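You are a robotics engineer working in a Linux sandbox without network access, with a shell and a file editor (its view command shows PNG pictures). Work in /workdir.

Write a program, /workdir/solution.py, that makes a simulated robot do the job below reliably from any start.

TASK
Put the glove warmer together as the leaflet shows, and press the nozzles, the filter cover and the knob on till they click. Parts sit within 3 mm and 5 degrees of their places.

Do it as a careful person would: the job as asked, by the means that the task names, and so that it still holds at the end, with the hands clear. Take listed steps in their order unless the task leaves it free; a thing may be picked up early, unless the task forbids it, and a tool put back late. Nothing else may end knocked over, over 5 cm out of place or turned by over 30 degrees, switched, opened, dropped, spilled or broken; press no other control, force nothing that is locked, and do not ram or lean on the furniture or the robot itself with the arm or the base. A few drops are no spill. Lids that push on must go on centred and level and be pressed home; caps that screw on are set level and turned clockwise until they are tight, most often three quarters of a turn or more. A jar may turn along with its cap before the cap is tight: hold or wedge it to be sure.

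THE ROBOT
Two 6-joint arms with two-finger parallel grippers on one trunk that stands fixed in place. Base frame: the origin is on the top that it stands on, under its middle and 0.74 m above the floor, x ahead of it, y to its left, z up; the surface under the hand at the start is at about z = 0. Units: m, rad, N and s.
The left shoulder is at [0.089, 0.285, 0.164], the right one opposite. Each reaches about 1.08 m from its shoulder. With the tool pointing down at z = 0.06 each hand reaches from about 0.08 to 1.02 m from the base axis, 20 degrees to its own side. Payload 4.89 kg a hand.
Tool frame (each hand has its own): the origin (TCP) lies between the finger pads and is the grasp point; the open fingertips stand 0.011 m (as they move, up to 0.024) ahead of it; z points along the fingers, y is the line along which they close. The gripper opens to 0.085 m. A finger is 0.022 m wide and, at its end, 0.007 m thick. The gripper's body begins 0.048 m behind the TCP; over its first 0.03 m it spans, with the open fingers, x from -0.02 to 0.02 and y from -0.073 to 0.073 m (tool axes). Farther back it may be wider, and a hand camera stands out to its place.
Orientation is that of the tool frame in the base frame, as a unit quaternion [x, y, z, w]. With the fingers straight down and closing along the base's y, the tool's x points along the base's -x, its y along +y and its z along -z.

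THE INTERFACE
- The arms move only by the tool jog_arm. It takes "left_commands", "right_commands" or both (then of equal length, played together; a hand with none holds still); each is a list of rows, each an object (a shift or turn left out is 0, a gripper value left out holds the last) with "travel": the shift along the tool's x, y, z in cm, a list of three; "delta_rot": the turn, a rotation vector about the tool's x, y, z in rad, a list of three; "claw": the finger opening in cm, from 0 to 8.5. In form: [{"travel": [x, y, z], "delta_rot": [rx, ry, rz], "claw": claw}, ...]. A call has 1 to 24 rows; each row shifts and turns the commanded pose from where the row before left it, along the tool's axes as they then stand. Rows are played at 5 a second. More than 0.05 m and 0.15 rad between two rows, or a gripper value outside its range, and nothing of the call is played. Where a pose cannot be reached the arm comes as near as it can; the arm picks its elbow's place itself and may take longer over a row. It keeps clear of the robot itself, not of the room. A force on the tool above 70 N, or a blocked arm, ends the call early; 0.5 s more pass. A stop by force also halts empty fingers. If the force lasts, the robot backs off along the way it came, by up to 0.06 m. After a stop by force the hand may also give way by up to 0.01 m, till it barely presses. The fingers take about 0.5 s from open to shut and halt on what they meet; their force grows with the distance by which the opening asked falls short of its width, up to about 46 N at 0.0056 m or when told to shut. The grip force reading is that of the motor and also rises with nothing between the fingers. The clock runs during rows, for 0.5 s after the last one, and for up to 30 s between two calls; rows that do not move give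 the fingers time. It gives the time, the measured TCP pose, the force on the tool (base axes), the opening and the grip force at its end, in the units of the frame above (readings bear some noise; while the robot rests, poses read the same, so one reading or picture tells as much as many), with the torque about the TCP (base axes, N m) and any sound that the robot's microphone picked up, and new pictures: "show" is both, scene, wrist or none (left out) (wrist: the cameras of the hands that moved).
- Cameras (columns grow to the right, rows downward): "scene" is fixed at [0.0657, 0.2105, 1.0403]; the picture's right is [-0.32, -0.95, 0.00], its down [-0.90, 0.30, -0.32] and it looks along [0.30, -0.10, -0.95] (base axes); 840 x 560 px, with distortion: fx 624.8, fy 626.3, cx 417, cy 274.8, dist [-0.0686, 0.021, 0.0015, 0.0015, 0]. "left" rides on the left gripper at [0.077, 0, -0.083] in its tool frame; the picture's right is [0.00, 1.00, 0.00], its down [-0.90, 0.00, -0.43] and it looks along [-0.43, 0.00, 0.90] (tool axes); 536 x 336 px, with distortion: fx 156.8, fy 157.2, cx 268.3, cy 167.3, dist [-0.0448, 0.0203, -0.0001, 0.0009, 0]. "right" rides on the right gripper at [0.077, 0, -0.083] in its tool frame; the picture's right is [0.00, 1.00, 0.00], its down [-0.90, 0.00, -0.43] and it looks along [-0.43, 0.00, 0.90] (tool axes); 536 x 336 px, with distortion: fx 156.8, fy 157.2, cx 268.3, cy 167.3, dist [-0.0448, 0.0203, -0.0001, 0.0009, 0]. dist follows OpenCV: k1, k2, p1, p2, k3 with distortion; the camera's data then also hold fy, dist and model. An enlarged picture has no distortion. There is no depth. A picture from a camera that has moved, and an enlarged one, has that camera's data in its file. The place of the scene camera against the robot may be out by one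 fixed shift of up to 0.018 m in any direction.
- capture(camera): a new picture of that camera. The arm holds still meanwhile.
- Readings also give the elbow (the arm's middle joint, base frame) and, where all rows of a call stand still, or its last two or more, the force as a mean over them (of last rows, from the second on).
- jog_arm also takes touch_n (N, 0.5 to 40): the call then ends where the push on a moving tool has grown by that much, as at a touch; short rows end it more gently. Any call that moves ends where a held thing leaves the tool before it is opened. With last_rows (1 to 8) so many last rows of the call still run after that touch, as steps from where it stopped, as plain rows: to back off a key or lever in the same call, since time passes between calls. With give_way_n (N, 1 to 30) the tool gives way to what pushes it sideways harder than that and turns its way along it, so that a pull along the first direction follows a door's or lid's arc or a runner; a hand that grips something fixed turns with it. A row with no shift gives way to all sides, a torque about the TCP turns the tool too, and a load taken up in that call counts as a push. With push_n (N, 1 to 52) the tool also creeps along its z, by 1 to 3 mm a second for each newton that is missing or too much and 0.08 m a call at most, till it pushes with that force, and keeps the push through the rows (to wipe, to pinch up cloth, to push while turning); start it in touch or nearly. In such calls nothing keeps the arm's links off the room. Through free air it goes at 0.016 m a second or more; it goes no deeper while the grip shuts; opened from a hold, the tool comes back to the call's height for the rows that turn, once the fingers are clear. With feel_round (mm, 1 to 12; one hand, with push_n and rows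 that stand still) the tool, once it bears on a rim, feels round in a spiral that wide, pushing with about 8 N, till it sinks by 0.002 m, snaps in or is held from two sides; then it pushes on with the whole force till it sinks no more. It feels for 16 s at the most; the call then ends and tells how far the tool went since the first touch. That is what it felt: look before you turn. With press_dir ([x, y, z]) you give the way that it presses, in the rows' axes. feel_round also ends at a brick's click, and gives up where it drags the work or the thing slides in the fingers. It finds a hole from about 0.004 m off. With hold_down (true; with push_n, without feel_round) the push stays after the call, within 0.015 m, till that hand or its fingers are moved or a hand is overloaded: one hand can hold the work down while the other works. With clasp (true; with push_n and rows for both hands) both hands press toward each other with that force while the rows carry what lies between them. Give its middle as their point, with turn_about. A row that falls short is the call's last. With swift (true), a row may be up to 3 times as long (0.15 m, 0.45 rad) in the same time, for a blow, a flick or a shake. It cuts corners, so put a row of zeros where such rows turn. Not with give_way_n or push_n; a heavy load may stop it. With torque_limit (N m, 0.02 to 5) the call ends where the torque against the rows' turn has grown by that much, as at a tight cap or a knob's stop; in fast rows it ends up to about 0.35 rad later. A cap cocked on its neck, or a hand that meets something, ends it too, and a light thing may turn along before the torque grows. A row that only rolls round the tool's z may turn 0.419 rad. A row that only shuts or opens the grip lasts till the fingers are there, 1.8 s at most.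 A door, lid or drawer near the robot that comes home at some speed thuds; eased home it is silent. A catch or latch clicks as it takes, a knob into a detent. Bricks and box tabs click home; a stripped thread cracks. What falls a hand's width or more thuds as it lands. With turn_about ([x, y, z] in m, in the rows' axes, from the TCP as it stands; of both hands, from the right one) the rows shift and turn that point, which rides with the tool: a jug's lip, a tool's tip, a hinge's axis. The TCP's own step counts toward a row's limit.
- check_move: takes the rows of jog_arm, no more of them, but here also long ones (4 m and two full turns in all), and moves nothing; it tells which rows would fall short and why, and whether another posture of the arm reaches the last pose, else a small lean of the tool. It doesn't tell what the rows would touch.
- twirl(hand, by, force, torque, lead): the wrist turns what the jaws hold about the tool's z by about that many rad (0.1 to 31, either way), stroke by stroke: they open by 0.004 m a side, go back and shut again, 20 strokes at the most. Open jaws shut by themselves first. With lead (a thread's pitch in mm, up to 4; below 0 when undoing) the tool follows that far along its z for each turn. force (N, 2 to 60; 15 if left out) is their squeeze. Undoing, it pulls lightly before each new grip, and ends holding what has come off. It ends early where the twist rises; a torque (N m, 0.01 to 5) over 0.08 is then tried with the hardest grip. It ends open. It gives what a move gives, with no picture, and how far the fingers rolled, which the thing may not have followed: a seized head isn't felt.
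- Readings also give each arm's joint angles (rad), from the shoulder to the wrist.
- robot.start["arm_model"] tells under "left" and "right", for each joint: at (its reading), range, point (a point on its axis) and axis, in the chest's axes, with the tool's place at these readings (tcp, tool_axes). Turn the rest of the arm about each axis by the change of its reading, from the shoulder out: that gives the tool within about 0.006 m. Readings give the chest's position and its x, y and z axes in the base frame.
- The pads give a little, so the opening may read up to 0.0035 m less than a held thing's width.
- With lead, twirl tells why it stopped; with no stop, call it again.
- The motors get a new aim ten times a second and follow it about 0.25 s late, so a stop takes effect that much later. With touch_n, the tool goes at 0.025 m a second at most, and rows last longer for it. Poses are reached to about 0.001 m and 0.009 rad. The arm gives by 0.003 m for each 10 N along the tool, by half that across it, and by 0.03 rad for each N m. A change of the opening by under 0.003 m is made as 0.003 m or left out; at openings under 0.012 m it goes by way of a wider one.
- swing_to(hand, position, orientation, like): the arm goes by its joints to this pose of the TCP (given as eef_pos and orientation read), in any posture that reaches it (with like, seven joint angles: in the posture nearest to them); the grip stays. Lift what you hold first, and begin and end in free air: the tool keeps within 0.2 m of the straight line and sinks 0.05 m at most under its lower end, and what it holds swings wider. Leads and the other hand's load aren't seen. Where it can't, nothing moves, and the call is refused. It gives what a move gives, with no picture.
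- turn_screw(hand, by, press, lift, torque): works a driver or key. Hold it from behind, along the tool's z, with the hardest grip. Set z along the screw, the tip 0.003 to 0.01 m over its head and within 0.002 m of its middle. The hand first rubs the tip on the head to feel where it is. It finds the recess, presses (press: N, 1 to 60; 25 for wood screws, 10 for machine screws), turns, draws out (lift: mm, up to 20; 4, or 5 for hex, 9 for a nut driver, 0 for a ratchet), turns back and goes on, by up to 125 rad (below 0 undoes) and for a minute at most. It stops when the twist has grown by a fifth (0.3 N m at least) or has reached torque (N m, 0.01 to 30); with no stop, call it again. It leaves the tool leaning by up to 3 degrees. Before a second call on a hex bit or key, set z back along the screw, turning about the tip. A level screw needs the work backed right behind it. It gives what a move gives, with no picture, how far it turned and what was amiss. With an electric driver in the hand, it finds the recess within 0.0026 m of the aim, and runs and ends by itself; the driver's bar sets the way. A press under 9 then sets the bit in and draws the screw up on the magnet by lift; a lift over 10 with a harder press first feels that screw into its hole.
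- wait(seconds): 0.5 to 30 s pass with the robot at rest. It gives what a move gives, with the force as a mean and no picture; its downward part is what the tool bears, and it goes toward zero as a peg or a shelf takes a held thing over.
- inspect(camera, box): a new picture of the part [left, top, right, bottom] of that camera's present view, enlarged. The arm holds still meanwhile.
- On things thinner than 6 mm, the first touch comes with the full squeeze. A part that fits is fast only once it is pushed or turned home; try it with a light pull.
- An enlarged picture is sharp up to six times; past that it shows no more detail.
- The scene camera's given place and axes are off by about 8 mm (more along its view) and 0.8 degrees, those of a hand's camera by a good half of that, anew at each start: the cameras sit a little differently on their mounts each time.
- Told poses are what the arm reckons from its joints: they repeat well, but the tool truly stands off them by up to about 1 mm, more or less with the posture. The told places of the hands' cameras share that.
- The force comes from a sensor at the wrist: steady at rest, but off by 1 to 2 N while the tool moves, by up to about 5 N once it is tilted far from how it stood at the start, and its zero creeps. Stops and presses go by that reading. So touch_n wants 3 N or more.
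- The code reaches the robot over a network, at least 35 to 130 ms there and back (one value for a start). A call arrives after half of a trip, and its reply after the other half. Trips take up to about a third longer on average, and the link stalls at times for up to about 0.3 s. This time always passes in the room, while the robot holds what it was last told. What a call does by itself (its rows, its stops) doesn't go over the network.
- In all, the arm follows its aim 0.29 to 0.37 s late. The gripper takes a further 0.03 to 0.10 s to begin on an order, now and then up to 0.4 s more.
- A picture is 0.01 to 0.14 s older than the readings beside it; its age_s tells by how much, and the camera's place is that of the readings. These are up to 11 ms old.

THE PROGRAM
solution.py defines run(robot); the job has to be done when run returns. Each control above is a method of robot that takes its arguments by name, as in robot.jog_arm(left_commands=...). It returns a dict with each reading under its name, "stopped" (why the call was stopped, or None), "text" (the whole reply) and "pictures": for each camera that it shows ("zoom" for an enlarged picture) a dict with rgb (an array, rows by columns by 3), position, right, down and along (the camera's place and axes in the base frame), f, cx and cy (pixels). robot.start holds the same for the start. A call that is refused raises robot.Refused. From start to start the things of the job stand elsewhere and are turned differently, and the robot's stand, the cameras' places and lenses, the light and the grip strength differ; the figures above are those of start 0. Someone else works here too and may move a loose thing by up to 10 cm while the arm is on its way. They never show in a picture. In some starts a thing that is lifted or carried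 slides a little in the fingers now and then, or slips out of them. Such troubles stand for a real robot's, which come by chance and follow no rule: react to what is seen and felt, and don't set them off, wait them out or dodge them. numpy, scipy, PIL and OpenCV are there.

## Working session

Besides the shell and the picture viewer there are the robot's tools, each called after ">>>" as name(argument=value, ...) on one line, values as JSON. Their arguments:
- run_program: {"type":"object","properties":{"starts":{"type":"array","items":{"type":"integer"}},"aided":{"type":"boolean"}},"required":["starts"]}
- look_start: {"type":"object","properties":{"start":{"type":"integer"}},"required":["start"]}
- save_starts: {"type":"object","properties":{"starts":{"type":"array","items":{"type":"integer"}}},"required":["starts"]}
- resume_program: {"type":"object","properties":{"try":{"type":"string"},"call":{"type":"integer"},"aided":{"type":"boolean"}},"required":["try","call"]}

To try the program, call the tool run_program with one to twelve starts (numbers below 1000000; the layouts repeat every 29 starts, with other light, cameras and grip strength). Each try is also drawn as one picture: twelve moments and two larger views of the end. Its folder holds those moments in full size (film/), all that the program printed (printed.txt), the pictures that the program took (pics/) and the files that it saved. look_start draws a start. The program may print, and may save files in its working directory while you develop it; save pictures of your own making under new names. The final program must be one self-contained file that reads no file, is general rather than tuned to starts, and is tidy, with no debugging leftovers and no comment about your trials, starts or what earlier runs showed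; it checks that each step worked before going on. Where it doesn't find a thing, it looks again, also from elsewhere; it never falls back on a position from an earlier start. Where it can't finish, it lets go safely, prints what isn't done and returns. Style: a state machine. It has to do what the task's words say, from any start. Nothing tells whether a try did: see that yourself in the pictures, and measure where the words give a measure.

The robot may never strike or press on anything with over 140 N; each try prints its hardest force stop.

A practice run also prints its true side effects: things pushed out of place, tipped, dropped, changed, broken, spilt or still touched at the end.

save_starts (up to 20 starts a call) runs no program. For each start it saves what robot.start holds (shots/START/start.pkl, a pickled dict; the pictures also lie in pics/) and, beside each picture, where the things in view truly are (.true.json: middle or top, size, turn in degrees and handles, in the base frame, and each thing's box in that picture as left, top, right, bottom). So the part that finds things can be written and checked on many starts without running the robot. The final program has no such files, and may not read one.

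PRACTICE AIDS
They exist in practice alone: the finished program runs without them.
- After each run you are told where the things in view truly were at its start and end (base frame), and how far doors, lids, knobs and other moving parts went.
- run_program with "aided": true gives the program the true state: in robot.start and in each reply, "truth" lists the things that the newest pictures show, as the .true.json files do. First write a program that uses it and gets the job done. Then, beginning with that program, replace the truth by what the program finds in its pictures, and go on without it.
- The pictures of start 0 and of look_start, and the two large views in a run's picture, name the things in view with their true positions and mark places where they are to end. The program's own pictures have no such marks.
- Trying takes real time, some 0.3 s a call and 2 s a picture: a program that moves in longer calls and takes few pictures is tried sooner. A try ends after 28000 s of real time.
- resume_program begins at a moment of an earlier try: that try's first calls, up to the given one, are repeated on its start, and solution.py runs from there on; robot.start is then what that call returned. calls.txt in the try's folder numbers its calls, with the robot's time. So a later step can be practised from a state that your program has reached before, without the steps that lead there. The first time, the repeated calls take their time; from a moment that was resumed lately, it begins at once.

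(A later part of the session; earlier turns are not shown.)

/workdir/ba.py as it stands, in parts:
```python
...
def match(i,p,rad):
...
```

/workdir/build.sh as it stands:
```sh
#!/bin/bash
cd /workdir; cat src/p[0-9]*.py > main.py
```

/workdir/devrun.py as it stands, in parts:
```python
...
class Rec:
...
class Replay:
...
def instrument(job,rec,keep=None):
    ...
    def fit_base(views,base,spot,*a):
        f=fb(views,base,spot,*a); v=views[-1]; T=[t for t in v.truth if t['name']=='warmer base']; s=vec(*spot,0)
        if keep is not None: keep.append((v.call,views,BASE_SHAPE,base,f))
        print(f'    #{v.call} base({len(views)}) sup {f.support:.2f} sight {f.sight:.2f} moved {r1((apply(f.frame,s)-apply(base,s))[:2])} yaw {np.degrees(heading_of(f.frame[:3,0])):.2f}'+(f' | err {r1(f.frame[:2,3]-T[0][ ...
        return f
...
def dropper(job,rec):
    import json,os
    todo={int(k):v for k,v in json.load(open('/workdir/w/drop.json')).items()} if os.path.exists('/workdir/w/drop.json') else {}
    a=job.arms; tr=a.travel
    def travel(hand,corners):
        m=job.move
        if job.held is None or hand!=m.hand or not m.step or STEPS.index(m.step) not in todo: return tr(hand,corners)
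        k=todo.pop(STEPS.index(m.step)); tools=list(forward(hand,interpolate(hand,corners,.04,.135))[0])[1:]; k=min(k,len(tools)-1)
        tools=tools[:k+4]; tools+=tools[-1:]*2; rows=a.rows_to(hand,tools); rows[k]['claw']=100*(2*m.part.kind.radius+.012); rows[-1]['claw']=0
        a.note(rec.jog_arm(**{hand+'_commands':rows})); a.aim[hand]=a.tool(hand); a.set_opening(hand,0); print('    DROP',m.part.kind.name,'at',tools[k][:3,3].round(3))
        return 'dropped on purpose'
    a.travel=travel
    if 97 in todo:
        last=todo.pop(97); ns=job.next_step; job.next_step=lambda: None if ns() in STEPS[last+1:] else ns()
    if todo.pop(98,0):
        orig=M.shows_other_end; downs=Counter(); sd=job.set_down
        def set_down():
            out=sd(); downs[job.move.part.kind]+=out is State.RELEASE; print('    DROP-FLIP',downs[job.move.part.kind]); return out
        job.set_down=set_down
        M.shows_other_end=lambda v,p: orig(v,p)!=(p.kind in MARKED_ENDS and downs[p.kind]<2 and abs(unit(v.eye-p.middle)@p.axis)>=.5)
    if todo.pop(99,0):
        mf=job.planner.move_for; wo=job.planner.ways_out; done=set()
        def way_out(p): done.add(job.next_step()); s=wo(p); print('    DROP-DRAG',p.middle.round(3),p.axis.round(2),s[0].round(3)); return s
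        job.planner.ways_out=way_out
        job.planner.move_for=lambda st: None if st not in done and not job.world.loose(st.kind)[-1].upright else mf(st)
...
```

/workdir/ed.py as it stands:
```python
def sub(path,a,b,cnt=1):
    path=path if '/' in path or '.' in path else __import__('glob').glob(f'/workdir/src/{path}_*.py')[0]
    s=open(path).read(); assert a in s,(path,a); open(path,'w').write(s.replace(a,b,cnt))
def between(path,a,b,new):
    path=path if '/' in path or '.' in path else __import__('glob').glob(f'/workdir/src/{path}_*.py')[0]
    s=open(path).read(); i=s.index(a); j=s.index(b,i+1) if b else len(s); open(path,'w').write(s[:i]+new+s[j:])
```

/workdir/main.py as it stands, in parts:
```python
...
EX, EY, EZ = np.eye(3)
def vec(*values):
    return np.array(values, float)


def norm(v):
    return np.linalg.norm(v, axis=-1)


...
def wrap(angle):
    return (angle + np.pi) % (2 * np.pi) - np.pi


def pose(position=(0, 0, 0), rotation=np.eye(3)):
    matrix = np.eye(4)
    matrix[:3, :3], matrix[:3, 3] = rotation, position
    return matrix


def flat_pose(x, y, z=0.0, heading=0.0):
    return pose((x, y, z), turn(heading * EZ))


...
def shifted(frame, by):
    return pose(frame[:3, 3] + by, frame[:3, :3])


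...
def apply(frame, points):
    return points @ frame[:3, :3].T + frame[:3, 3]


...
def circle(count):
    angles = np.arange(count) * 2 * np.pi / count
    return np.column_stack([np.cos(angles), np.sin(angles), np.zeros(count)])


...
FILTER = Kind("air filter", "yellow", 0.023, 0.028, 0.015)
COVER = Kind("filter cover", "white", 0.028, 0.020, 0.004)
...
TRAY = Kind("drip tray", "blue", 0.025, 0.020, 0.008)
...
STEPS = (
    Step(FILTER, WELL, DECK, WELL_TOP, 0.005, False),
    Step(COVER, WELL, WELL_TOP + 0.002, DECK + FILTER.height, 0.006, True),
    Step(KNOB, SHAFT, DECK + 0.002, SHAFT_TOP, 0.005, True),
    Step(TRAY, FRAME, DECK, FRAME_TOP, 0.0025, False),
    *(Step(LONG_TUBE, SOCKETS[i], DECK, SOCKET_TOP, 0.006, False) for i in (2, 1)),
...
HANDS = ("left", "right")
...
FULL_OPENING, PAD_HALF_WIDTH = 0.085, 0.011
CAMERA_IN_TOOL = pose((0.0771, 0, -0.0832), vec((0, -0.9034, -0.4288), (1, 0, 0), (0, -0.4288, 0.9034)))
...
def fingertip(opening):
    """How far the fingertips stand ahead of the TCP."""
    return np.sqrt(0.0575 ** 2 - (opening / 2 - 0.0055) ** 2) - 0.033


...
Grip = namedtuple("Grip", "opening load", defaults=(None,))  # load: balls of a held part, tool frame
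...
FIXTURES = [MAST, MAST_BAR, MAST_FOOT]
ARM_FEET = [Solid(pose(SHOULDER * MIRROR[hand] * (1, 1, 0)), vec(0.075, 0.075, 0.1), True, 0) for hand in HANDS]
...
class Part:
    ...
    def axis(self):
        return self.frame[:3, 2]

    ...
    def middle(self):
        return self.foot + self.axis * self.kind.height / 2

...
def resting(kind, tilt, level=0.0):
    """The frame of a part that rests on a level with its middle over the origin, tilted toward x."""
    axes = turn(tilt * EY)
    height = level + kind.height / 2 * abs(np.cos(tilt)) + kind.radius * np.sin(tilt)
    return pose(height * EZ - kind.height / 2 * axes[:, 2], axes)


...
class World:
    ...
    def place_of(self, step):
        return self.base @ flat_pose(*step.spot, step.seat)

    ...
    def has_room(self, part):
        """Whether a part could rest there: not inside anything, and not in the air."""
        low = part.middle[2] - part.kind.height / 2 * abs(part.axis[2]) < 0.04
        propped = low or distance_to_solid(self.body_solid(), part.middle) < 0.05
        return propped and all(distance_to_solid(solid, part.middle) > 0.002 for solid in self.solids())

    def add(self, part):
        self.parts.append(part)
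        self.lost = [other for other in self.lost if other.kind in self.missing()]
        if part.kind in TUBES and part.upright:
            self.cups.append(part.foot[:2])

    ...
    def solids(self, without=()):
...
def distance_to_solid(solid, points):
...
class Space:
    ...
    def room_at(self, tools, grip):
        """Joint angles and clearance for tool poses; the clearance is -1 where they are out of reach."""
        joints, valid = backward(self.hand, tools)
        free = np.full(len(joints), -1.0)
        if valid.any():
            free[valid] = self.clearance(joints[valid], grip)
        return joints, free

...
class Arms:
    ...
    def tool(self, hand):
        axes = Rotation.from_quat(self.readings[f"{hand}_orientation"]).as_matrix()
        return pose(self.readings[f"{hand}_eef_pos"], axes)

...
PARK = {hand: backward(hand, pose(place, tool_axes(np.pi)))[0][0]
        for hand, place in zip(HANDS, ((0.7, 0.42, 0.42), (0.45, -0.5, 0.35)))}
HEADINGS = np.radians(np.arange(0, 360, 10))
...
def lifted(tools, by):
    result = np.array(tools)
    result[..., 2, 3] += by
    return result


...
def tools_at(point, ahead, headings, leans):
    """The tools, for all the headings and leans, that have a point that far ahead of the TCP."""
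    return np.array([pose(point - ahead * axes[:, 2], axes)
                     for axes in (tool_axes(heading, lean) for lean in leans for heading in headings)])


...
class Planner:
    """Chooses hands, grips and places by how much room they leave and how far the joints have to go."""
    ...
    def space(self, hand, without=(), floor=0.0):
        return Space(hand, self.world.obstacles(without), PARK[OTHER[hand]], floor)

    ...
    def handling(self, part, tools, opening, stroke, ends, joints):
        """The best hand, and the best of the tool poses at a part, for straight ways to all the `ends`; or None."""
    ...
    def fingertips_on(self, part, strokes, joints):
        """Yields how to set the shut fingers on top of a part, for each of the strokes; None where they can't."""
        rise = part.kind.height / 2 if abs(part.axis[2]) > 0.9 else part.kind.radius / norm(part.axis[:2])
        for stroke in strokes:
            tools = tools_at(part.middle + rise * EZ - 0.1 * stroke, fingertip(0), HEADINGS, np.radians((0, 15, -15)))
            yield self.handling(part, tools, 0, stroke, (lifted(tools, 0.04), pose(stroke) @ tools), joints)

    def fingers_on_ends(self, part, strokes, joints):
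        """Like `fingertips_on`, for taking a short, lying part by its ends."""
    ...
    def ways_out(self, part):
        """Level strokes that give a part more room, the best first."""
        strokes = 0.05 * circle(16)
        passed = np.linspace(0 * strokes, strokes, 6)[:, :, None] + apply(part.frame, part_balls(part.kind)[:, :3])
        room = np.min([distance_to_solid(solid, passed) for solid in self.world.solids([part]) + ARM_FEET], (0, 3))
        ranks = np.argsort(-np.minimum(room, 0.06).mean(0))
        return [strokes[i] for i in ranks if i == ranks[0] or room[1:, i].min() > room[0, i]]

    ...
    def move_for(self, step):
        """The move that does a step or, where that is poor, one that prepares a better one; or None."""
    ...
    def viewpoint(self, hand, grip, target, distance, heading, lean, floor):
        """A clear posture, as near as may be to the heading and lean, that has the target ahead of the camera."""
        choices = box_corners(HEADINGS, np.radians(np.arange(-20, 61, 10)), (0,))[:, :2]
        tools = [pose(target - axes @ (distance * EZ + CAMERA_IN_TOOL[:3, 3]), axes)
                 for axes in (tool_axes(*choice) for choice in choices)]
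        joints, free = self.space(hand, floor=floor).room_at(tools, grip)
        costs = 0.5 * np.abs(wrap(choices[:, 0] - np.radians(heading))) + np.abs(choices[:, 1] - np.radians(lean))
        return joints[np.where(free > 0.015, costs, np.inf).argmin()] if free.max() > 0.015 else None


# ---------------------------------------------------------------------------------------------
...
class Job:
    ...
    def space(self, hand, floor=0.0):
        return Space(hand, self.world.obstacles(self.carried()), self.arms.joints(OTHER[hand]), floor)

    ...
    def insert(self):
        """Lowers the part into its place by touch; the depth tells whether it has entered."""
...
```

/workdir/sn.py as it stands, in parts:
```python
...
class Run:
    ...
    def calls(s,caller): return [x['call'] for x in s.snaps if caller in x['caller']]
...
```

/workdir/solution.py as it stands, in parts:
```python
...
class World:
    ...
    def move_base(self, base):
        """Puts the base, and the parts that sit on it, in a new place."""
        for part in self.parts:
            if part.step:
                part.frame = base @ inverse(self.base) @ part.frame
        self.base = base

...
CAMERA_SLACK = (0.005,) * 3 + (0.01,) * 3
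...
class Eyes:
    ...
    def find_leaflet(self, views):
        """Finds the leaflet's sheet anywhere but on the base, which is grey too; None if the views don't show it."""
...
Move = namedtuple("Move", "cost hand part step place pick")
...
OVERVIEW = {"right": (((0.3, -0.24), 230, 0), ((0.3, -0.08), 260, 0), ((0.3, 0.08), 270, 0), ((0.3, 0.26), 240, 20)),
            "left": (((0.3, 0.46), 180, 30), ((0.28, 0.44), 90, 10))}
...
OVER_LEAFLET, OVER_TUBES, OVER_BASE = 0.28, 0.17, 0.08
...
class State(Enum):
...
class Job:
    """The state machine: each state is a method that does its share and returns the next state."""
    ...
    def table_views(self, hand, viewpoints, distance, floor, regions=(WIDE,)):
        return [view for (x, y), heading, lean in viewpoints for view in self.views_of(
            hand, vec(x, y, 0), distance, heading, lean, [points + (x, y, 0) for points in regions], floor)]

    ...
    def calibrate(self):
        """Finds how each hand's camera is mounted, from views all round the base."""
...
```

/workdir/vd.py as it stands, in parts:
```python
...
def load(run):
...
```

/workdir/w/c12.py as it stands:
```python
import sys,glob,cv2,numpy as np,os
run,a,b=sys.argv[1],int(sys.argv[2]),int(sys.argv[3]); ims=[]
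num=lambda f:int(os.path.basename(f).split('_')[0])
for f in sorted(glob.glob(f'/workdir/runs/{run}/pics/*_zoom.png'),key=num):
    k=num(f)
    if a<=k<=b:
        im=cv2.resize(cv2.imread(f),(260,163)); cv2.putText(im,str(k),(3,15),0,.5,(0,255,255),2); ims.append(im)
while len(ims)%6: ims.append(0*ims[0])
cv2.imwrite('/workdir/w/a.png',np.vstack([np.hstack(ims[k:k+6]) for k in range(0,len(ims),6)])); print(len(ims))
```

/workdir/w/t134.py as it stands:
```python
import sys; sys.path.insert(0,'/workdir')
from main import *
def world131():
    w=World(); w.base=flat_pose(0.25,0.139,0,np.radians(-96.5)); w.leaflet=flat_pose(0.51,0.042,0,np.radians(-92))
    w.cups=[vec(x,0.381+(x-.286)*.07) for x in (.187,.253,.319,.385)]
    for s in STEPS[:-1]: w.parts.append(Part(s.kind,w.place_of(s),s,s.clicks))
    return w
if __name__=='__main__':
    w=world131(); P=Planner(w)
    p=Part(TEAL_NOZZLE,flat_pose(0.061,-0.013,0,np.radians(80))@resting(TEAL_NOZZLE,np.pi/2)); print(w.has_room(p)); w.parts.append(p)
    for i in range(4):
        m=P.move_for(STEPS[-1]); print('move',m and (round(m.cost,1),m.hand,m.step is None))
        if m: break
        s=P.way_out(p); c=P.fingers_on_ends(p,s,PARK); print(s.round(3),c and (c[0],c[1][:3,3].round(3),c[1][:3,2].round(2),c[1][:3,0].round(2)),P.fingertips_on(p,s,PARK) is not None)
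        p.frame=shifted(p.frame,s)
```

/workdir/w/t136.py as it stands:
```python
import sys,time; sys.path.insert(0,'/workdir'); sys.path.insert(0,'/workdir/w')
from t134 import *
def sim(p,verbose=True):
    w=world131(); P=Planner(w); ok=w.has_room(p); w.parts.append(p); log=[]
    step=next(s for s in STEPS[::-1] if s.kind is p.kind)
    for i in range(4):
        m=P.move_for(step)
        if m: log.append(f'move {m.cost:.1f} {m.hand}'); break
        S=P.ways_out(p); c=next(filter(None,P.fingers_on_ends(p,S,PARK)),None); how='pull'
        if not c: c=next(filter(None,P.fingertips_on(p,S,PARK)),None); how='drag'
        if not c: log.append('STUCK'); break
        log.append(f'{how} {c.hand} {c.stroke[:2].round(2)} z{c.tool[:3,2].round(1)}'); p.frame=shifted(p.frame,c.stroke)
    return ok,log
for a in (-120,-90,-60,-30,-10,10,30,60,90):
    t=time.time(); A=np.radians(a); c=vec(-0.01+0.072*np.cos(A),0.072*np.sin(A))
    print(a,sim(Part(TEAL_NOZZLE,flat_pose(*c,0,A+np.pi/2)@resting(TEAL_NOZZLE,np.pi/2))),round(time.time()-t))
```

```bash
cd /workdir && cat > w/mc.py <<'EOF'
import sys,time,glob,pickle; sys.path.insert(0,'/workdir')
from main import *
KN={s.kind.name:s.kind for s in STEPS}
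def worlds():
    out=[]
    for f in sorted(glob.glob('/workdir/runs/03[12]_*/snaps.pkl')):
        seen=set()
        for s in pickle.load(open(f,'rb')):
            if s['step'] is not None and s['step'] not in seen and s['part'] is not None and s['held'] is not None and len(s['parts'])==12:
                seen.add(s['step']); out.append((f[14:-10],s))
    return out
def build(s):
    w=World(base=s['base'],leaflet=s['leaflet'],cups=list(s['cups']))
    w.parts=[Part(KN[n],fr,None if st is None else STEPS[st],c) for n,fr,st,c in s['parts']]
    return w
def first_place(name,s):
    for t in pickle.load(open(f'/workdir/runs/{name}/snaps.pkl','rb')):
        if t['step']==s['step'] and t['part'] is not None: return t['parts'][t['part']][1][:3,3]
def sample(i,W):
    rng=np.random.default_rng(i)
    while True:
        name,s=W[rng.integers(len(W))]; w=build(s); p=w.parts[s['part']]; step=STEPS[s['step']]
        if p.kind is TRAY or p.kind in (COVER,FILTER) and rng.uniform()<.6: continue
        a=first_place(name,s); b=w.place_of(step)[:3,3]; c=(a+(b-a)*rng.uniform()**2)[:2]+rng.normal(0,.02,2); h=rng.uniform(0,2*np.pi)
        obs=w.solids([p])+ARM_FEET
        def gap(c,h):
            fr=flat_pose(*c,0,h)@resting(p.kind,np.pi/2); k=p.kind
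            pts=apply(fr,np.vstack([circle(16)*k.radius*.95+z*EZ for z in np.linspace(0,k.height,8)])); pts=pts[pts[:,2]>.007]
            d=[(distance_to_solid(o,pts)+o.margin).min() for o in obs]; return min(d),int(np.argmin(d)),fr
        if gap(c,h)[0]<0: continue
        d=vec(-np.sin(h),np.cos(h)); hit='free'
        for _ in range(int(rng.uniform(0,.2)/.002)):
            if gap(c+.002*d,h)[0]>=0: c=c+.002*d; continue
            o=obs[gap(c+.002*d,h)[1]]; hit='mast' if any(o is x for x in FIXTURES) else 'foot' if any(o is x for x in ARM_FEET) else 'leaflet' if o.half[0]>.2 else 'base' if o.half[0]>.1 else 'cup' if o.margin==.001 else 'part'
            opts=[(gap(c+.002*vec(-np.sin(h+e),np.cos(h+e)),h+e)[0],e) for e in (-.08,.08)]; g,e=max(opts)
            if g<0: break
            h+=e; d=vec(-np.sin(h),np.cos(h)); c=c+.002*d
        p.frame=gap(c,h)[2]; return name,w,p,step,hit
def sim(w,p,step):
    P=Planner(w); w.parts.remove(p); ok=w.has_room(p); w.parts.append(p); log=[] if ok else ['NOROOM']
    loose=w.loose; w.loose=lambda kind=None: loose() if kind is None else [p]
    for i in range(5):
        m=P.move_for(step)
        if m: log.append(f'move{"" if m.step else "-aside"}'); break
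        S=P.ways_out(p); c=next(filter(None,P.fingers_on_ends(p,S,PARK)),None); how='pull'
        if not c: c=next(filter(None,P.fingertips_on(p,S,PARK)),None); how='drag'
        if not c: log.append('STUCK'); break
        log.append(f'{how}{np.degrees(np.arccos(min(1,-c.tool[2,2]))):.0f}'); p.frame=shifted(p.frame,c.stroke)
    else: log.append('STUCK-loop')
    return log
if __name__=='__main__':
    W=worlds()
    for i in eval(sys.argv[1]):
        name,w,p,step,hit=sample(i,W); at=p.middle[:2].round(2); t=time.time()
        print(i,name,p.kind.name.replace(' ','_'),hit,at,' '.join(sim(w,p,step)),round(time.time()-t),flush=True)
EOF
export OMP_NUM_THREADS=1 OPENBLAS_NUM_THREADS=1
(timeout 560 python3 w/mc.py "range(0,300,2)" > w/mc0.txt 2>&1 &) ; timeout 560 python3 w/mc.py "range(1,300,2)" > w/mc1.txt 2>&1; cat w/mc0.txt w/mc1.txt | wc -l; cat w/mc0.txt w/mc1.txt | awk '{print $4}' | sort | uniq -c;  cat w/mc0.txt w/mc1.txt | grep -v "\] move" | head -60
```

```text
89
     13 base
      5 cup
      3 foot
     55 free
      3 leaflet
      1 mast
      9 part
2 032_start96 short_tube base [0.23 0.3 ] drag15 move-aside 51
8 031_start85 teal_nozzle free [0.37 0.03] pull30 move 8
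14 031_start58 air_filter cup [0.22 0.43] STUCK 5
30 031_start82 timer_knob leaflet [ 0.49 -0.09] pull5 move 6
40 032_start90 orange_nozzle leaflet [ 0.49 -0.06] pull5 move 5
46 032_start95 filter_cover free [0.39 0.44] drag15 move-aside 14
48 031_start82 timer_knob part [ 0.32 -0.15] pull0 move-aside 22
54 032_start97 teal_nozzle mast [ 0.06 -0.01] pull45 pull30 move-aside 28
68 032_start83 timer_knob base [ 0.24 -0.02] pull5 move-aside 23
72 032_start93 long_tube cup [0.36 0.35] drag15 move-aside 28
74 032_start97 air_filter foot [0.16 0.44] STUCK 4
78 032_start93 filter_cover cup [0.36 0.43] pull25 move-aside 7
80 031_start58 filter_cover base [0.21 0.32] drag15 drag15 drag15 drag15 drag15 STUCK-loop 13
98 031_start87 air_filter free [0.16 0.46] STUCK 4
1 032_start83 orange_nozzle free [ 0.22 -0.04] pull20 move-aside 15
3 032_start83 air_filter free [0.15 0.4 ] STUCK 3
5 032_start93 filter_cover cup [0.31 0.41] STUCK 4
7 032_start92 filter_cover cup [0.36 0.44] drag15 pull5 move-aside 13
9 032_start98 timer_knob part [ 0.26 -0.13] pull10 move-aside 21
11 032_start91 teal_nozzle base [ 0.36 -0.02] drag0 move-aside 25
13 032_start83 teal_nozzle leaflet [0.52 0.13] pull0 move 29
23 031_start88 timer_knob part [ 0.37 -0.16] drag0 move-aside 14
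31 032_start97 teal_nozzle base [ 0.36 -0.04] pull10 move 9
39 032_start92 teal_nozzle base [ 0.31 -0.02] pull15 move 11
41 032_start93 air_filter foot [0.14 0.49] STUCK 5
45 032_start98 long_tube base [0.36 0.23] drag0 move-aside 64
47 031_start82 air_filter foot [0.16 0.42] STUCK 5
51 031_start88 timer_knob part [ 0.35 -0.12] drag0 move-aside 16
55 032_start95 teal_nozzle base [ 0.25 -0.02] pull10 move 26
57 032_start94 timer_knob part [ 0.37 -0.1 ] drag0 move-aside 18
59 032_start96 teal_nozzle base [ 0.35 -0.03] pull20 move 22
61 031_start82 orange_nozzle free [ 0.1 -0. ] drag15 move-aside 20
```

```bash
cd /workdir && python3 - <<'EOF'
from ed import *
between('p6','    def fingertips_on','    def fingers_on_ends','''    def fingertips_on(self, part, strokes, joints):
        """Yields how to set the shut fingers on top of a part, for each of the strokes; None where they can't.

        To drag it they may also lean far, and then bear on it with their lower edge.
        """
        rise = part.kind.height / 2 if abs(part.axis[2]) > 0.9 else part.kind.radius / norm(part.axis[:2])
        for stroke in strokes:
            top = part.middle + rise * EZ - 0.1 * stroke
            tools = tools_at(top, fingertip(0), HEADINGS, np.radians((0, 15, -15)))
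            if stroke.any():
                for side in (-1, 1):
                    leaning = tools_at(top, fingertip(0), HEADINGS, side * np.radians((30, 45, 60)))
                    tools = np.vstack([tools, leaning @ pose(side * PAD_HALF_WIDTH * EX)])
            yield self.handling(part, tools, 0, stroke, (lifted(tools, 0.04), pose(stroke) @ tools), joints)

''')
EOF
./build.sh; export OMP_NUM_THREADS=1 OPENBLAS_NUM_THREADS=1
(python3 w/t136.py > w/mc2.txt 2>&1 &); timeout 560 python3 w/mc.py "(14,74,80,98,3,5,41,47)"; sleep 20; cat w/mc2.txt
```

```text
14 031_start58 air_filter cup [0.22 0.43] drag45 drag30 pull35 move-aside 16
74 032_start97 air_filter foot [0.16 0.44] STUCK 5
80 031_start58 filter_cover base [0.21 0.32] drag15 drag15 drag15 drag15 drag15 STUCK-loop 16
98 031_start87 air_filter free [0.16 0.46] STUCK 4
3 032_start83 air_filter free [0.15 0.4 ] STUCK 4
5 032_start93 filter_cover cup [0.31 0.41] STUCK 4
41 032_start93 air_filter foot [0.14 0.49] STUCK 5
47 031_start82 air_filter foot [0.16 0.42] STUCK 5
```

```bash
cd /workdir && sleep 100; cat w/mc2.txt; cat > w/t137.py <<'EOF'
import sys; sys.path.insert(0,'/workdir'); sys.path.insert(0,'/workdir/w')
from mc import *
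W=worlds()
for i in (5,3,98,41):
    name,w,p,step,hit=sample(i,W); P=Planner(w); S=P.ways_out(p); print(i,p.kind.name,p.middle.round(3),p.axis.round(2),len(S))
    top=p.middle+p.kind.radius*EZ
    tools=tools_at(top,fingertip(0),HEADINGS,np.radians(range(-70,71,10)))
    for hand in HANDS:
        j,f=P.space(hand,[p]).room_at(tools,Grip(0)); k=f.argmax(); print('  ',hand,(f>-.5).sum(),round(f.max()*1000),tools[k][:3,2].round(2))
EOF
python3 w/t137.py
```

```text
5 filter cover [0.305 0.412 0.028] [-0.56  0.83  0.  ] 1
   left 243 4 [-0.49 -0.59 -0.64]
   right 310 -17 [-0.13  0.11 -0.98]
3 air filter [0.153 0.398 0.023] [-0.91  0.42  0.  ] 4
   left 91 -10 [-0.81 -0.47 -0.34]
   right 359 -20 [-0.6   0.22 -0.77]
98 air filter [0.158 0.462 0.023] [-0.59  0.81  0.  ] 7
   left 98 4 [-0.88 -0.32 -0.34]
   right 282 -9 [-0.75  0.13 -0.64]
41 air filter [0.136 0.487 0.023] [-0.17  0.99  0.  ] 9
   left 96 -3 [-0.93 -0.16 -0.34]
   right 223 -16 [-0.72  0.26 -0.64]
```

```bash
cd /workdir && sleep 60; cat w/mc2.txt; pgrep -fa t136
```

```text
-120 (True, ['drag right [-0.05  0.  ] z[ 0.8  0.4 -0.5]', 'pull right [-0.04 -0.04] z[ 0.2  0.3 -0.9]', 'move 2.5 right']) 29
-90 (True, ['drag right [-0.05  0.  ] z[ 0.8  0.4 -0.5]', 'drag right [-0.02 -0.05] z[ 0.5  0.5 -0.7]', 'move 1.7 right']) 32
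-60 (True, ['drag right [-0.   -0.05] z[-0.8  0.3 -0.5]', 'move 6.2 left']) 18
-30 (True, ['pull left [ 0.05 -0.02] z[-0.7  0.4 -0.6]', 'pull right [-0.   -0.05] z[-0.2  0.1 -1. ]', 'move 1.5 right']) 27
-10 (True, ['pull right [ 0.04 -0.04] z[-0.6  0.1 -0.8]', 'pull right [-0.   -0.05] z[-0.4  0.1 -0.9]', 'move 5.7 left']) 25
10 (True, ['STUCK']) 11
30 (True, ['STUCK']) 11
60 (True, ['STUCK']) 11
90 (True, ['drag left [-0.05  0.  ] z[ 0.8 -0.4 -0.5]', 'drag left [-0.02  0.05] z[ 0.5 -0.5 -0.7]', 'move 4.3 left']) 34
```

```bash
cd /workdir && python3 - <<'EOF'
import glob,os
ks=sorted(int(os.path.basename(f).split('_')[0]) for f in glob.glob('runs/035_start131/pics/*_zoom.png'))
ins=[l.split() for l in open('runs/035_start131/calls.txt') if 'inspect' in l]
print(len(ks),len(ins))
for k,c in zip(ks,ins):
    if 560<k<660: print(k,c[:2],end='; ')
EOF
cat w/drop.json; ls w/*.json
cat > w/res131.py <<'EOF'
import sys; sys.path.insert(0,'/workdir')
import contextlib,traceback,pickle
from devrun import *
import devrun
def run(robot):
    z=[{'travel':[0,0,0]}]
    r=robot.jog_arm(left_commands=z,right_commands=z,show='both')
    rec=Rec(robot); rec.start=r; rec.log[0]=('start',{},dict(r))
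    job=Job(rec); instrument(job,rec); w=job.world
    def wake():
        w.base=flat_pose(0.25,0.139,0,np.radians(-96.5))
        for s in STEPS[:-1]: w.parts.append(Part(s.kind,w.place_of(s),s,s.clicks))
        w.cups=[vec(x,0.381+(x-.286)*.07) for x in (.187,.253,.319,.385)]
        job.rise('right',.1)
        views=job.table_views('right',OVERVIEW['right'],0.42,OVER_LEAFLET)
        w.leaflet=job.eyes.find_leaflet(views); print('leaflet',w.leaflet[:2,3])
        w.move_base(job.eyes.fit_base(views,w.base,(0,0),(0.01,0.05),0.012,CAMERA_SLACK).frame)
        job.calibrate(); job.calibrated=True; job.lost_near=vec(.14,-.06,.05); job.move=Move(0,'right',None,None,None,None)
        return State.PLAN
    job.wake=wake
    with open('log.txt','w') as f, contextlib.redirect_stdout(f):
        try: job.run()
        except Exception: print(traceback.format_exc()[-1500:])
    pickle.dump(rec.log,open('log.pkl','wb')); pickle.dump(rec.snaps,open('snaps.pkl','wb'))
    print(''.join([l for l in open('log.txt') if re.match(r'[a-z_]+: |Not done|The glove|\w*Error',l)][-12:])[-900:])
EOF
cp w/res131.py solution.py
```

```text
461 461
561 ['511', '825.6']; 564 ['513', '826.9']; 568 ['517', '833.0']; 577 ['526', '845.4']; 579 ['528', '846.6']; 582 ['531', '850.4']; 584 ['533', '851.5']; 588 ['537', '858.6']; 590 ['539', '859.9']; 594 ['543', '866.0']; 601 ['549', '876.2']; 603 ['551', '877.4']; 619 ['567', '897.8']; 623 ['571', '912.0']; 625 ['573', '913.2']; 628 ['576', '917.8']; 630 ['578', '919.0']; 634 ['581', '927.0']; 637 ['584', '931.6']; 640 ['587', '935.8']; 643 ['590', '939.7']; 649 ['596', '954.2']; 651 ['598', '955.5']; 659 ['606', '969.4']; cat: w/drop.json: No such file or directory
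ls: cannot access 'w/*.json': No such file or directory
```

>>> resume_program(try="035_start131", call=571, aided=true)

```text
start 131: the program ran to its end; ended at 1387 s after 238 calls; force stops 0; side effects: none; picture: runs/036_start131/film.png
truly, at the start (base frame, m): warmer base middle [0.251, 0.139, 0.04], turned -97.0 degrees; long tube middle [0.385, 0.389, 0.083], turned -86.0 degrees; long tube middle [0.319, 0.384, 0.083], turned -86.0 degrees; short tube middle [0.253, 0.379, 0.056], turned -86.0 degrees; drip tray middle [0.411, -0.043, 0.01], turned -93.0 degrees; nozzle middle [0.143, -0.062, 0.024], turned -82.0 degrees; nozzle middle [0.218, -0.087, 0.03], turned -83.0 degrees; nozzle middle [0.307, -0.151, 0.03], turned -55.0 degrees; nozzle middle [0.291, -0.06, 0.024], turned -97.0 degrees; filter cover middle [0.355, 0.5, 0.01], turned -97.0 degrees; timer knob middle [0.285, -0.255, 0.01], turned -56.0 degrees; leaflet middle [0.578, 0.04, 0.133], turned -92.0 degrees; tube holder middle [0.286, 0.381, 0.011], turned -86.0 degrees; leaflet middle [0.851, 0.15, 0.133], turned 90.0 degrees
truly, at the end (base frame, m): warmer base middle [0.25, 0.139, 0.04], turned -96.0 degrees; short tube middle [0.303, 0.245, 0.105], turned -80.0 degrees; long tube middle [0.286, 0.098, 0.132], turned -134.0 degrees; long tube middle [0.295, 0.171, 0.132], turned -132.0 degrees; short tube middle [0.278, 0.024, 0.105], turned -122.0 degrees; drip tray middle [0.212, 0.135, 0.065], turned -96.0 degrees; nozzle middle [0.279, 0.024, 0.165], turned -9.0 degrees; nozzle middle [0.295, 0.171, 0.225], turned -49.0 degrees; nozzle middle [0.286, 0.098, 0.225], turned -41.0 degrees; nozzle middle [0.303, 0.245, 0.164], turned 7.0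 degrees; filter cover middle [0.225, 0.242, 0.079], turned -153.0 degrees; timer knob middle [0.202, 0.036, 0.067], turned -2.0 degrees
make_room: there is no room over the teal nozzle
The glove warmer is put together.
```

```bash
cd /workdir && cp w/solution_v34.py solution.py; grep -v "^    #" runs/036_start131/log.txt | cut -c1-170 | head -70; ls runs/036_start131/pics | grep zoom.png | sort -n | sed -n '1p;$p'; python3 w/c12.py 036_start131 670 900
```

```text
leaflet [0.47835945 0.04424665]
calibrate [16-49] t=1013.9 cpu 8.5 
plan [50-49] t=1013.9 cpu 0.0 
search [50-61] t=1031.8 cpu 1.8 
plan [62-61] t=1031.8 cpu 7.2 
make_room [62-61] t=1031.8 cpu 0.0 
search [62-72] t=1056.8 cpu 1.7 
plan [73-72] t=1056.8 cpu 7.5 
make_room [73-72] t=1056.8 cpu 0.0 
search [73-82] t=1077.2 cpu 1.9 
plan [83-82] t=1077.2 cpu 7.0 
make_room: there is no room over the teal nozzle
recover [83-83] t=1089.9 cpu 0.0 
plan [84-83] t=1089.9 cpu 6.8 
make_room [84-83] t=1089.9 cpu 0.0 
search [84-93] t=1112.3 cpu 2.1 
plan [94-93] t=1112.3 cpu 7.0 
make_room [94-93] t=1112.3 cpu 0.0 
search [94-101] t=1125.5 cpu 1.6 
plan [102-101] t=1125.5 cpu 2.4 
make_room [102-101] t=1125.5 cpu 0.0 
search [102-111] t=1137.5 cpu 1.9 
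plan [112-111] t=1137.5 cpu 2.5 
make_room [112-111] t=1137.5 cpu 0.0 
search [112-121] t=1152.0 cpu 1.7 
plan [122-121] t=1152.0 cpu 7.7 
make_room [122-130] t=1187.0 cpu 0.8 
search [131-143] t=1205.3 cpu 1.6 
plan [144-143] t=1205.3 cpu 7.0 
make_room [144-143] t=1205.3 cpu 0.0 
search [144-154] t=1231.0 cpu 1.5 
plan [155-154] t=1231.0 cpu 6.8 
make_room [155-163] t=1263.4 cpu 0.3 
search [164-176] t=1284.2 cpu 3.2 
plan [177-176] t=1284.2 cpu 11.6 == teal nozzle right cost 1.7 lean -90 pick -99 at [ 0.13  -0.105  0.017] ASIDE
    STILL?
grasp [183-188] t=1315.9 cpu 0.1 gap 0.0374
set_down [193-194] t=1326.1 cpu 0.0 off -0.2 0.5 -0.3 rot -0.2 0.1 0.2 F [1.1 0.2 0.8] -> RELEASE
plan [199-198] t=1330.2 cpu 0.1 == teal nozzle right cost 2.7 lean -30 pick -126 at [ 0.246 -0.16   0.019] 
    STILL?
grasp [205-211] t=1348.9 cpu 0.1 gap 0.0374
insert [218-220] t=1361.3 cpu 0.0 off 0.2 0.1 8.8 rot -0.0 0.1 0.1 F [ 1.8 -1.   1.1] -> PRESS
   >> 227 1369.3 None snap
    peak [0.6, -2.8, 19.1] at 0.3 0.2 -12.8 end -0.1 0.7 -16.2 9 True
press [221-228] t=1371.1 cpu 0.0 off -0.2 0.4 1.8 rot 0.2 -0.6 0.0 F [ 3.3 -1.8  2.1] -> RELEASE
plan [233-232] t=1375.0 cpu 0.0 
inspect [233-236] t=1381.2 cpu 0.3 
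The glove warmer is put together.
finish [237-237] t=1386.8 cpu 0.0 
624_zoom.png
868_zoom.png
54
```

View /workdir/runs/036_start131/film.png

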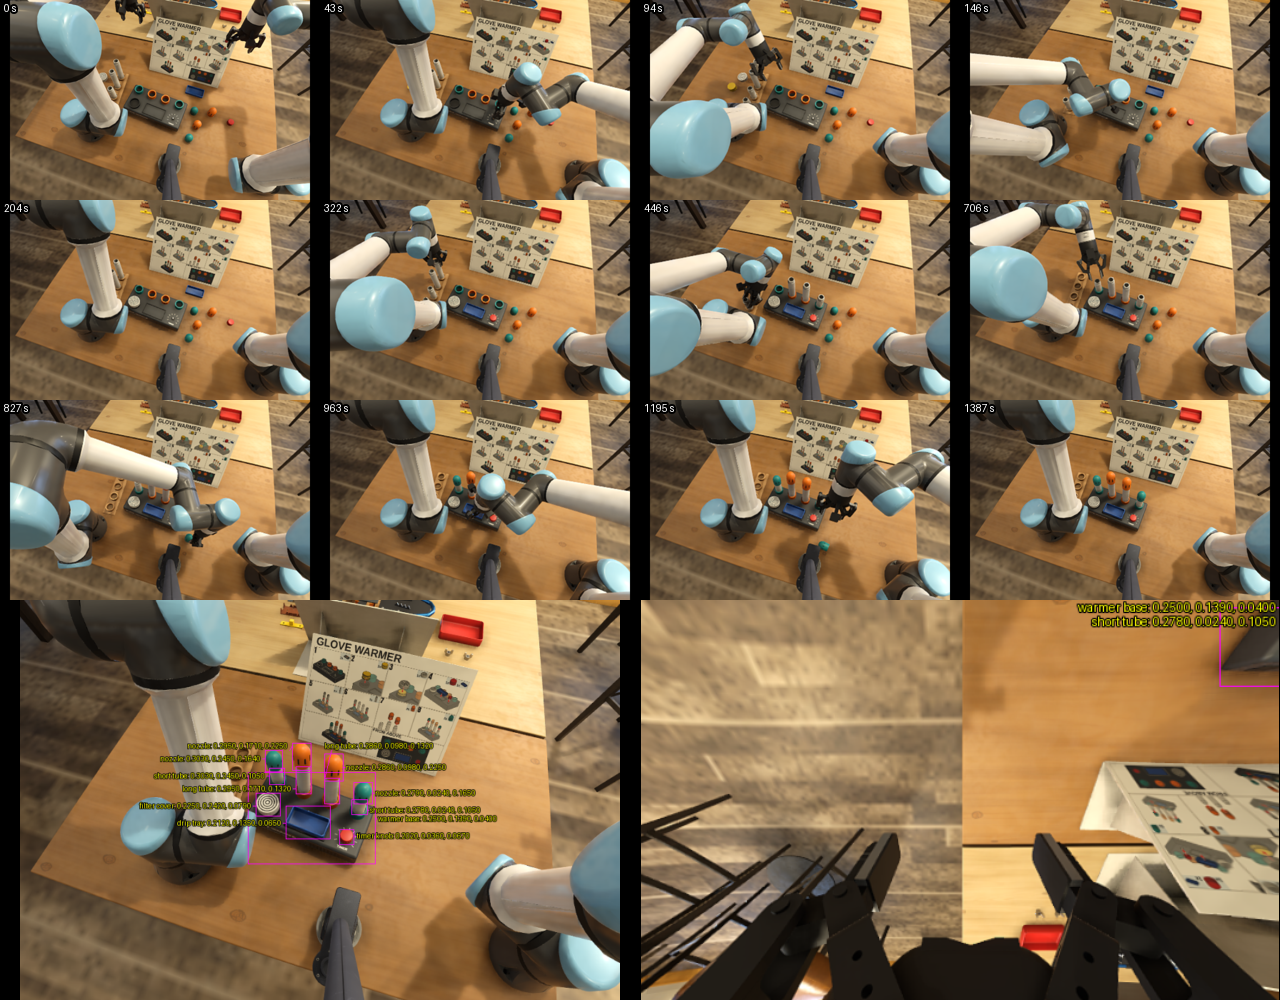

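```bash
cd /workdir && cat > w/t138.py <<'EOF'
import sys; sys.path.insert(0,'/workdir'); sys.path.insert(0,'/workdir/w')
import pickle,io,contextlib,os
from devrun import *
import res131,devrun
log=pickle.load(open('/workdir/runs/036_start131/log.pkl','rb'))
class R(Replay):
    def __init__(s,log): s.log=[log[0],('jog_arm',{},log[0][2])]+log[1:]; s.start=log[0][2]; s.i=0
add=World.add
def add2(self,p): print('ADD',p.middle.round(3),p.axis.round(2),file=sys.stderr); add(self,p)
World.add=add2
os.chdir('/tmp')
try: res131.run(R(log))
except End as e: print(e)
EOF
python3 w/t138.py; grep "teal" runs/036_start131/log.txt | head -20 | cut -c1-150;  python3 w/c12.py 036_start131 676 800
```

```text
make_room: there is no room over the teal nozzle
The glove warmer is put together.

    #61 teal nozzle sup 0.43 sight 0.69 moved -12.9 0.4 0.0 tilt 0.0 | err -5.9 -3.6 5.0 tilt 90
    #82 teal nozzle sup 0.38 sight 0.33 moved -17.0 4.5 -0.7 tilt 90.7 | err -2.0 0.5 -0.7 tilt 90
    #82 teal nozzle sup 0.55 sight 0.47 moved -21.9 -3.3 -12.0 tilt 95.6 | err -10.9 -11.3 -4.4 tilt 90
make_room: there is no room over the teal nozzle
    #93 teal nozzle sup 0.49 sight 0.51 moved -10.5 1.2 -17.1 tilt 102.7 | err 0.5 -2.8 -17.1 tilt 90
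    #101 teal nozzle sup 0.59 sight 0.44 moved -17.4 -3.5 0.0 tilt 0.0 | err -2.4 -7.5 5.0 tilt 90
    #143 teal nozzle sup 0.47 sight 1.00 moved 9.3 15.7 0.0 tilt 0.0 | err -2.7 -12.3 5.0 tilt 90
    #143 teal nozzle sup 0.40 sight 1.00 moved 0.6 -1.3 7.9 tilt 99.5 | err 0.6 -5.3 7.9 tilt 90
    #154 teal nozzle sup 0.52 sight 1.00 moved -0.4 -9.6 -3.6 tilt 136.2 | err -0.4 -13.6 -3.6 tilt 90
    #176 teal nozzle sup 0.58 sight 1.00 moved 2.0 0.9 0.0 tilt 0.0 | err -1.0 1.9 5.0 tilt 90
    #176 teal nozzle sup 0.43 sight 1.00 moved 2.0 1.3 18.6 tilt 95.1 | err -1.0 -1.7 18.6 tilt 90
plan [177-176] t=1284.2 cpu 11.6 == teal nozzle right cost 1.7 lean -90 pick -99 at [ 0.13  -0.105  0.017] ASIDE
    #182 teal nozzle sup 0.99 sight 1.00 moved 0.3 0.1 0.7 tilt 90.0 | err -0.7 0.3 -0.3 tilt 90
    #182 teal nozzle sup 0.60 sight 1.00 moved -1.1 -6.2 -0.8 tilt 66.9 | err -2.2 -6.0 -1.9 tilt 90
    #186 teal nozzle sup 0.86 sight 1.00 moved 0.4 -0.2 0.2 tilt 89.5 | err -0.3 0.1 -0.1 tilt 90
    #186 teal nozzle sup 0.50 sight 1.00 moved -1.4 -8.4 0.5 tilt 73.7 | err -2.1 -8.1 0.2 tilt 90
    #192 teal nozzle sup 0.96 sight 0.65 moved -0.1 0.5 -0.2 tilt 90.2 | err -0.2 0.1 0.2 tilt 90
    #198 teal nozzle sup 0.96 sight 1.00 moved 0.6 -0.7 0.4 tilt 89.6 | err -0.4 -0.7 0.4 tilt 90
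    #198 teal nozzle sup 0.59 sight 1.00 moved -3.6 -5.4 -1.6 tilt 66.2 | err -4.6 -5.4 -1.6 tilt 90
plan [199-198] t=1330.2 cpu 0.1 == teal nozzle right cost 2.7 lean -30 pick -126 at [ 0.246 -0.16   0.019] 
42ADD [ 0.064 -0.008  0.02 ] [0.22 0.97 0.01]
ADD [ 0.065 -0.005  0.034] [0.16 0.76 0.63]
ADD [ 0.065 -0.006  0.032] [ 0.04 -0.65 -0.76]
ADD [ 0.065 -0.007  0.014] [ 0.17  0.98 -0.09]
ADD [ 0.063 -0.015  0.024] [0. 0. 1.]
ADD [ 0.064 -0.002  0.024] [0. 0. 1.]
ADD [ 0.065 -0.008  0.023] [0.21 0.98 0.  ]
ADD [ 0.099 -0.044  0.018] [0.19 0.98 0.04]
ADD [ 0.1   -0.045  0.015] [0.19 0.98 0.05]
ADD [ 0.134 -0.081  0.018] [0.15 0.99 0.02]
```

View /workdir/w/a.png

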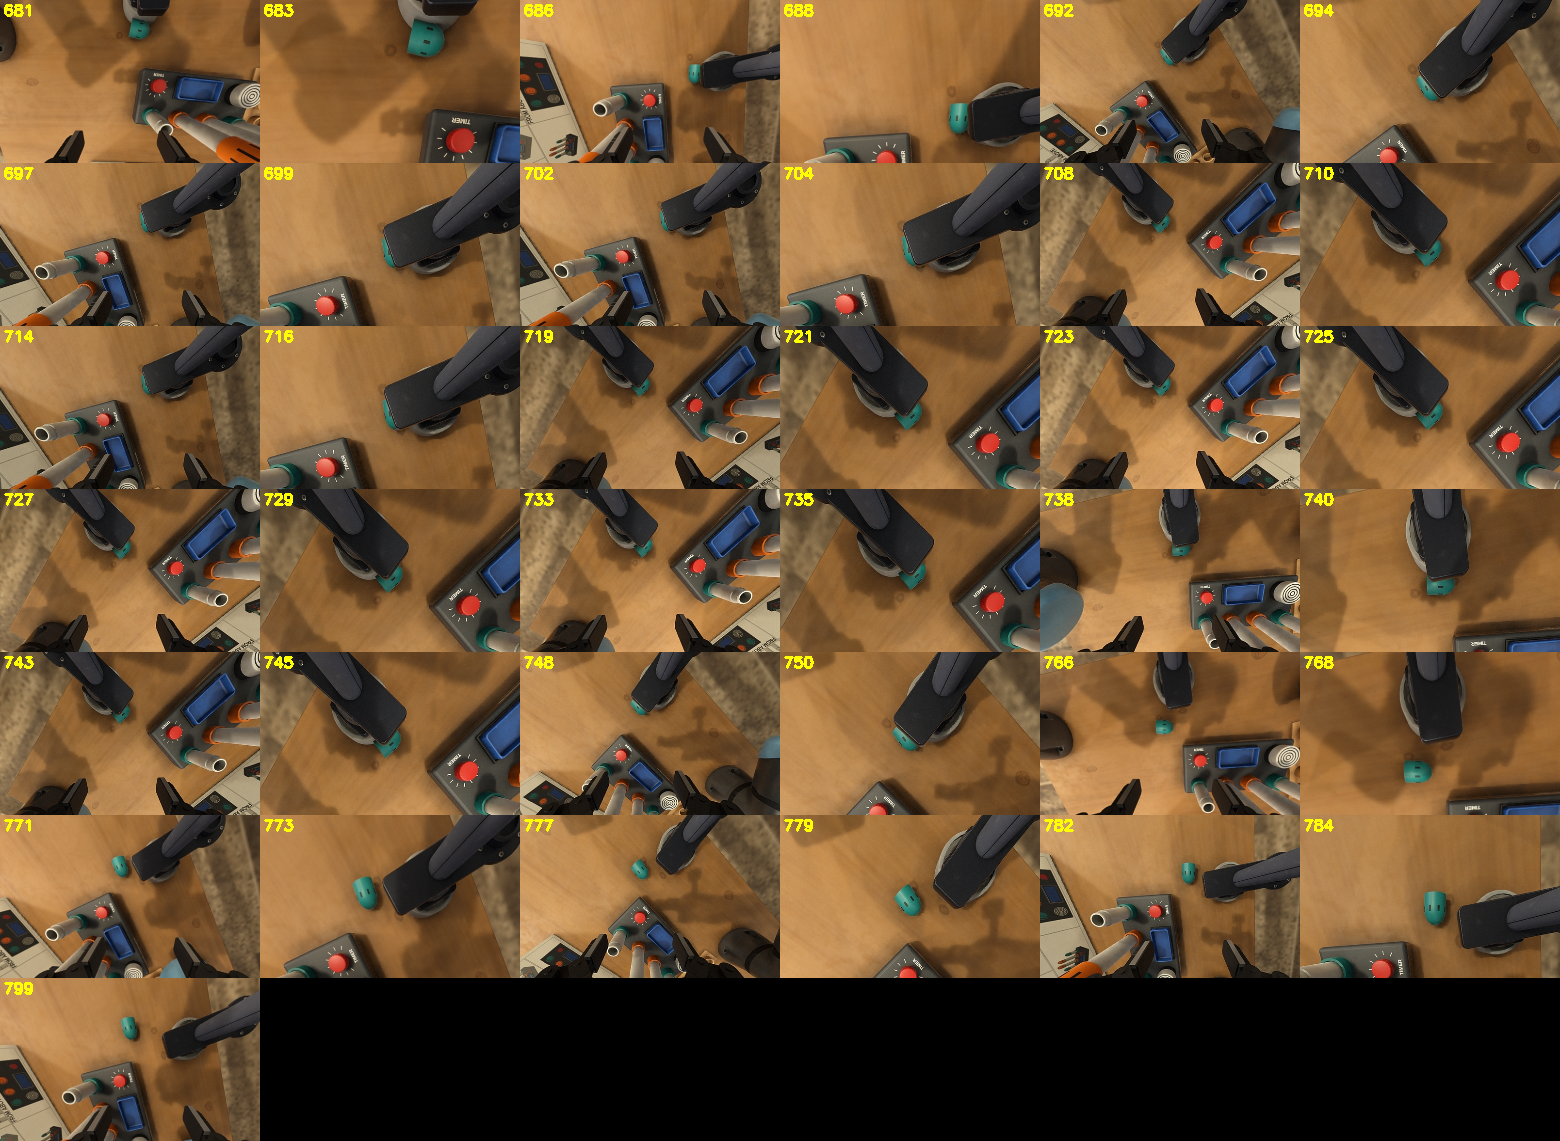

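```bash
cd /workdir && python3 - <<'EOF'
from ed import *
sub('p6','''        costs = 0.5 * np.abs(wrap(choices[:, 0] - np.radians(heading))) + np.abs(choices[:, 1] - np.radians(lean))
''','''        costs = 0.5 * np.abs(wrap(choices[:, 0] - np.radians(heading))) + np.abs(choices[:, 1] - np.radians(lean))
        sight = np.linspace(target, (tools @ CAMERA_IN_TOOL)[:, :3, 3], 20)[4:]
        costs += 100 * np.maximum(0.02 - np.min([distance_to_solid(solid, sight) for solid in FIXTURES], (0, 1)), 0)
''')
sub('p6','''"""A clear posture, as near as may be to the heading and lean, that has the target ahead of the camera."""''','''"""A clear posture, as near as may be to the heading and lean, that has the target in view past the mast."""''')
EOF
./build.sh; awk 'length>120' main.py; cp w/res131.py solution.py
```

```text
(no output)
```

>>> resume_program(try="035_start131", call=571, aided=true)

```text
start 131: the program ran to its end; ended at 1314 s after 196 calls; force stops 0; side effects: none; picture: runs/037_start131/film.png
truly, at the start (base frame, m): warmer base middle [0.251, 0.139, 0.04], turned -97.0 degrees; long tube middle [0.385, 0.389, 0.083], turned -86.0 degrees; long tube middle [0.319, 0.384, 0.083], turned -86.0 degrees; short tube middle [0.253, 0.379, 0.056], turned -86.0 degrees; drip tray middle [0.411, -0.043, 0.01], turned -93.0 degrees; nozzle middle [0.143, -0.062, 0.024], turned -82.0 degrees; nozzle middle [0.218, -0.087, 0.03], turned -83.0 degrees; nozzle middle [0.307, -0.151, 0.03], turned -55.0 degrees; nozzle middle [0.291, -0.06, 0.024], turned -97.0 degrees; filter cover middle [0.355, 0.5, 0.01], turned -97.0 degrees; timer knob middle [0.285, -0.255, 0.01], turned -56.0 degrees; leaflet middle [0.578, 0.04, 0.133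], turned -92.0 degrees; tube holder middle [0.286, 0.381, 0.011], turned -86.0 degrees; leaflet middle [0.851, 0.15, 0.133], turned 90.0 degrees
truly, at the end (base frame, m): warmer base middle [0.25, 0.139, 0.04], turned -96.0 degrees; short tube middle [0.303, 0.245, 0.105], turned -80.0 degrees; long tube middle [0.286, 0.098, 0.132], turned -134.0 degrees; long tube middle [0.295, 0.171, 0.132], turned -132.0 degrees; short tube middle [0.278, 0.024, 0.105], turned -122.0 degrees; drip tray middle [0.212, 0.135, 0.065], turned -96.0 degrees; nozzle middle [0.279, 0.025, 0.164], turned -8.0 degrees; nozzle middle [0.295, 0.171, 0.225], turned -49.0 degrees; nozzle middle [0.286, 0.098, 0.225], turned -41.0 degrees; nozzle middle [0.303, 0.245, 0.164], turned 7.0 degrees; filter cover middle [0.225, 0.242, 0.079], turned -153.0 degrees; timer knob middle [0.202, 0.036, 0.067], turned -2.0 degrees
make_room: there is no room over the teal nozzle
The glove warmer is put together.
```

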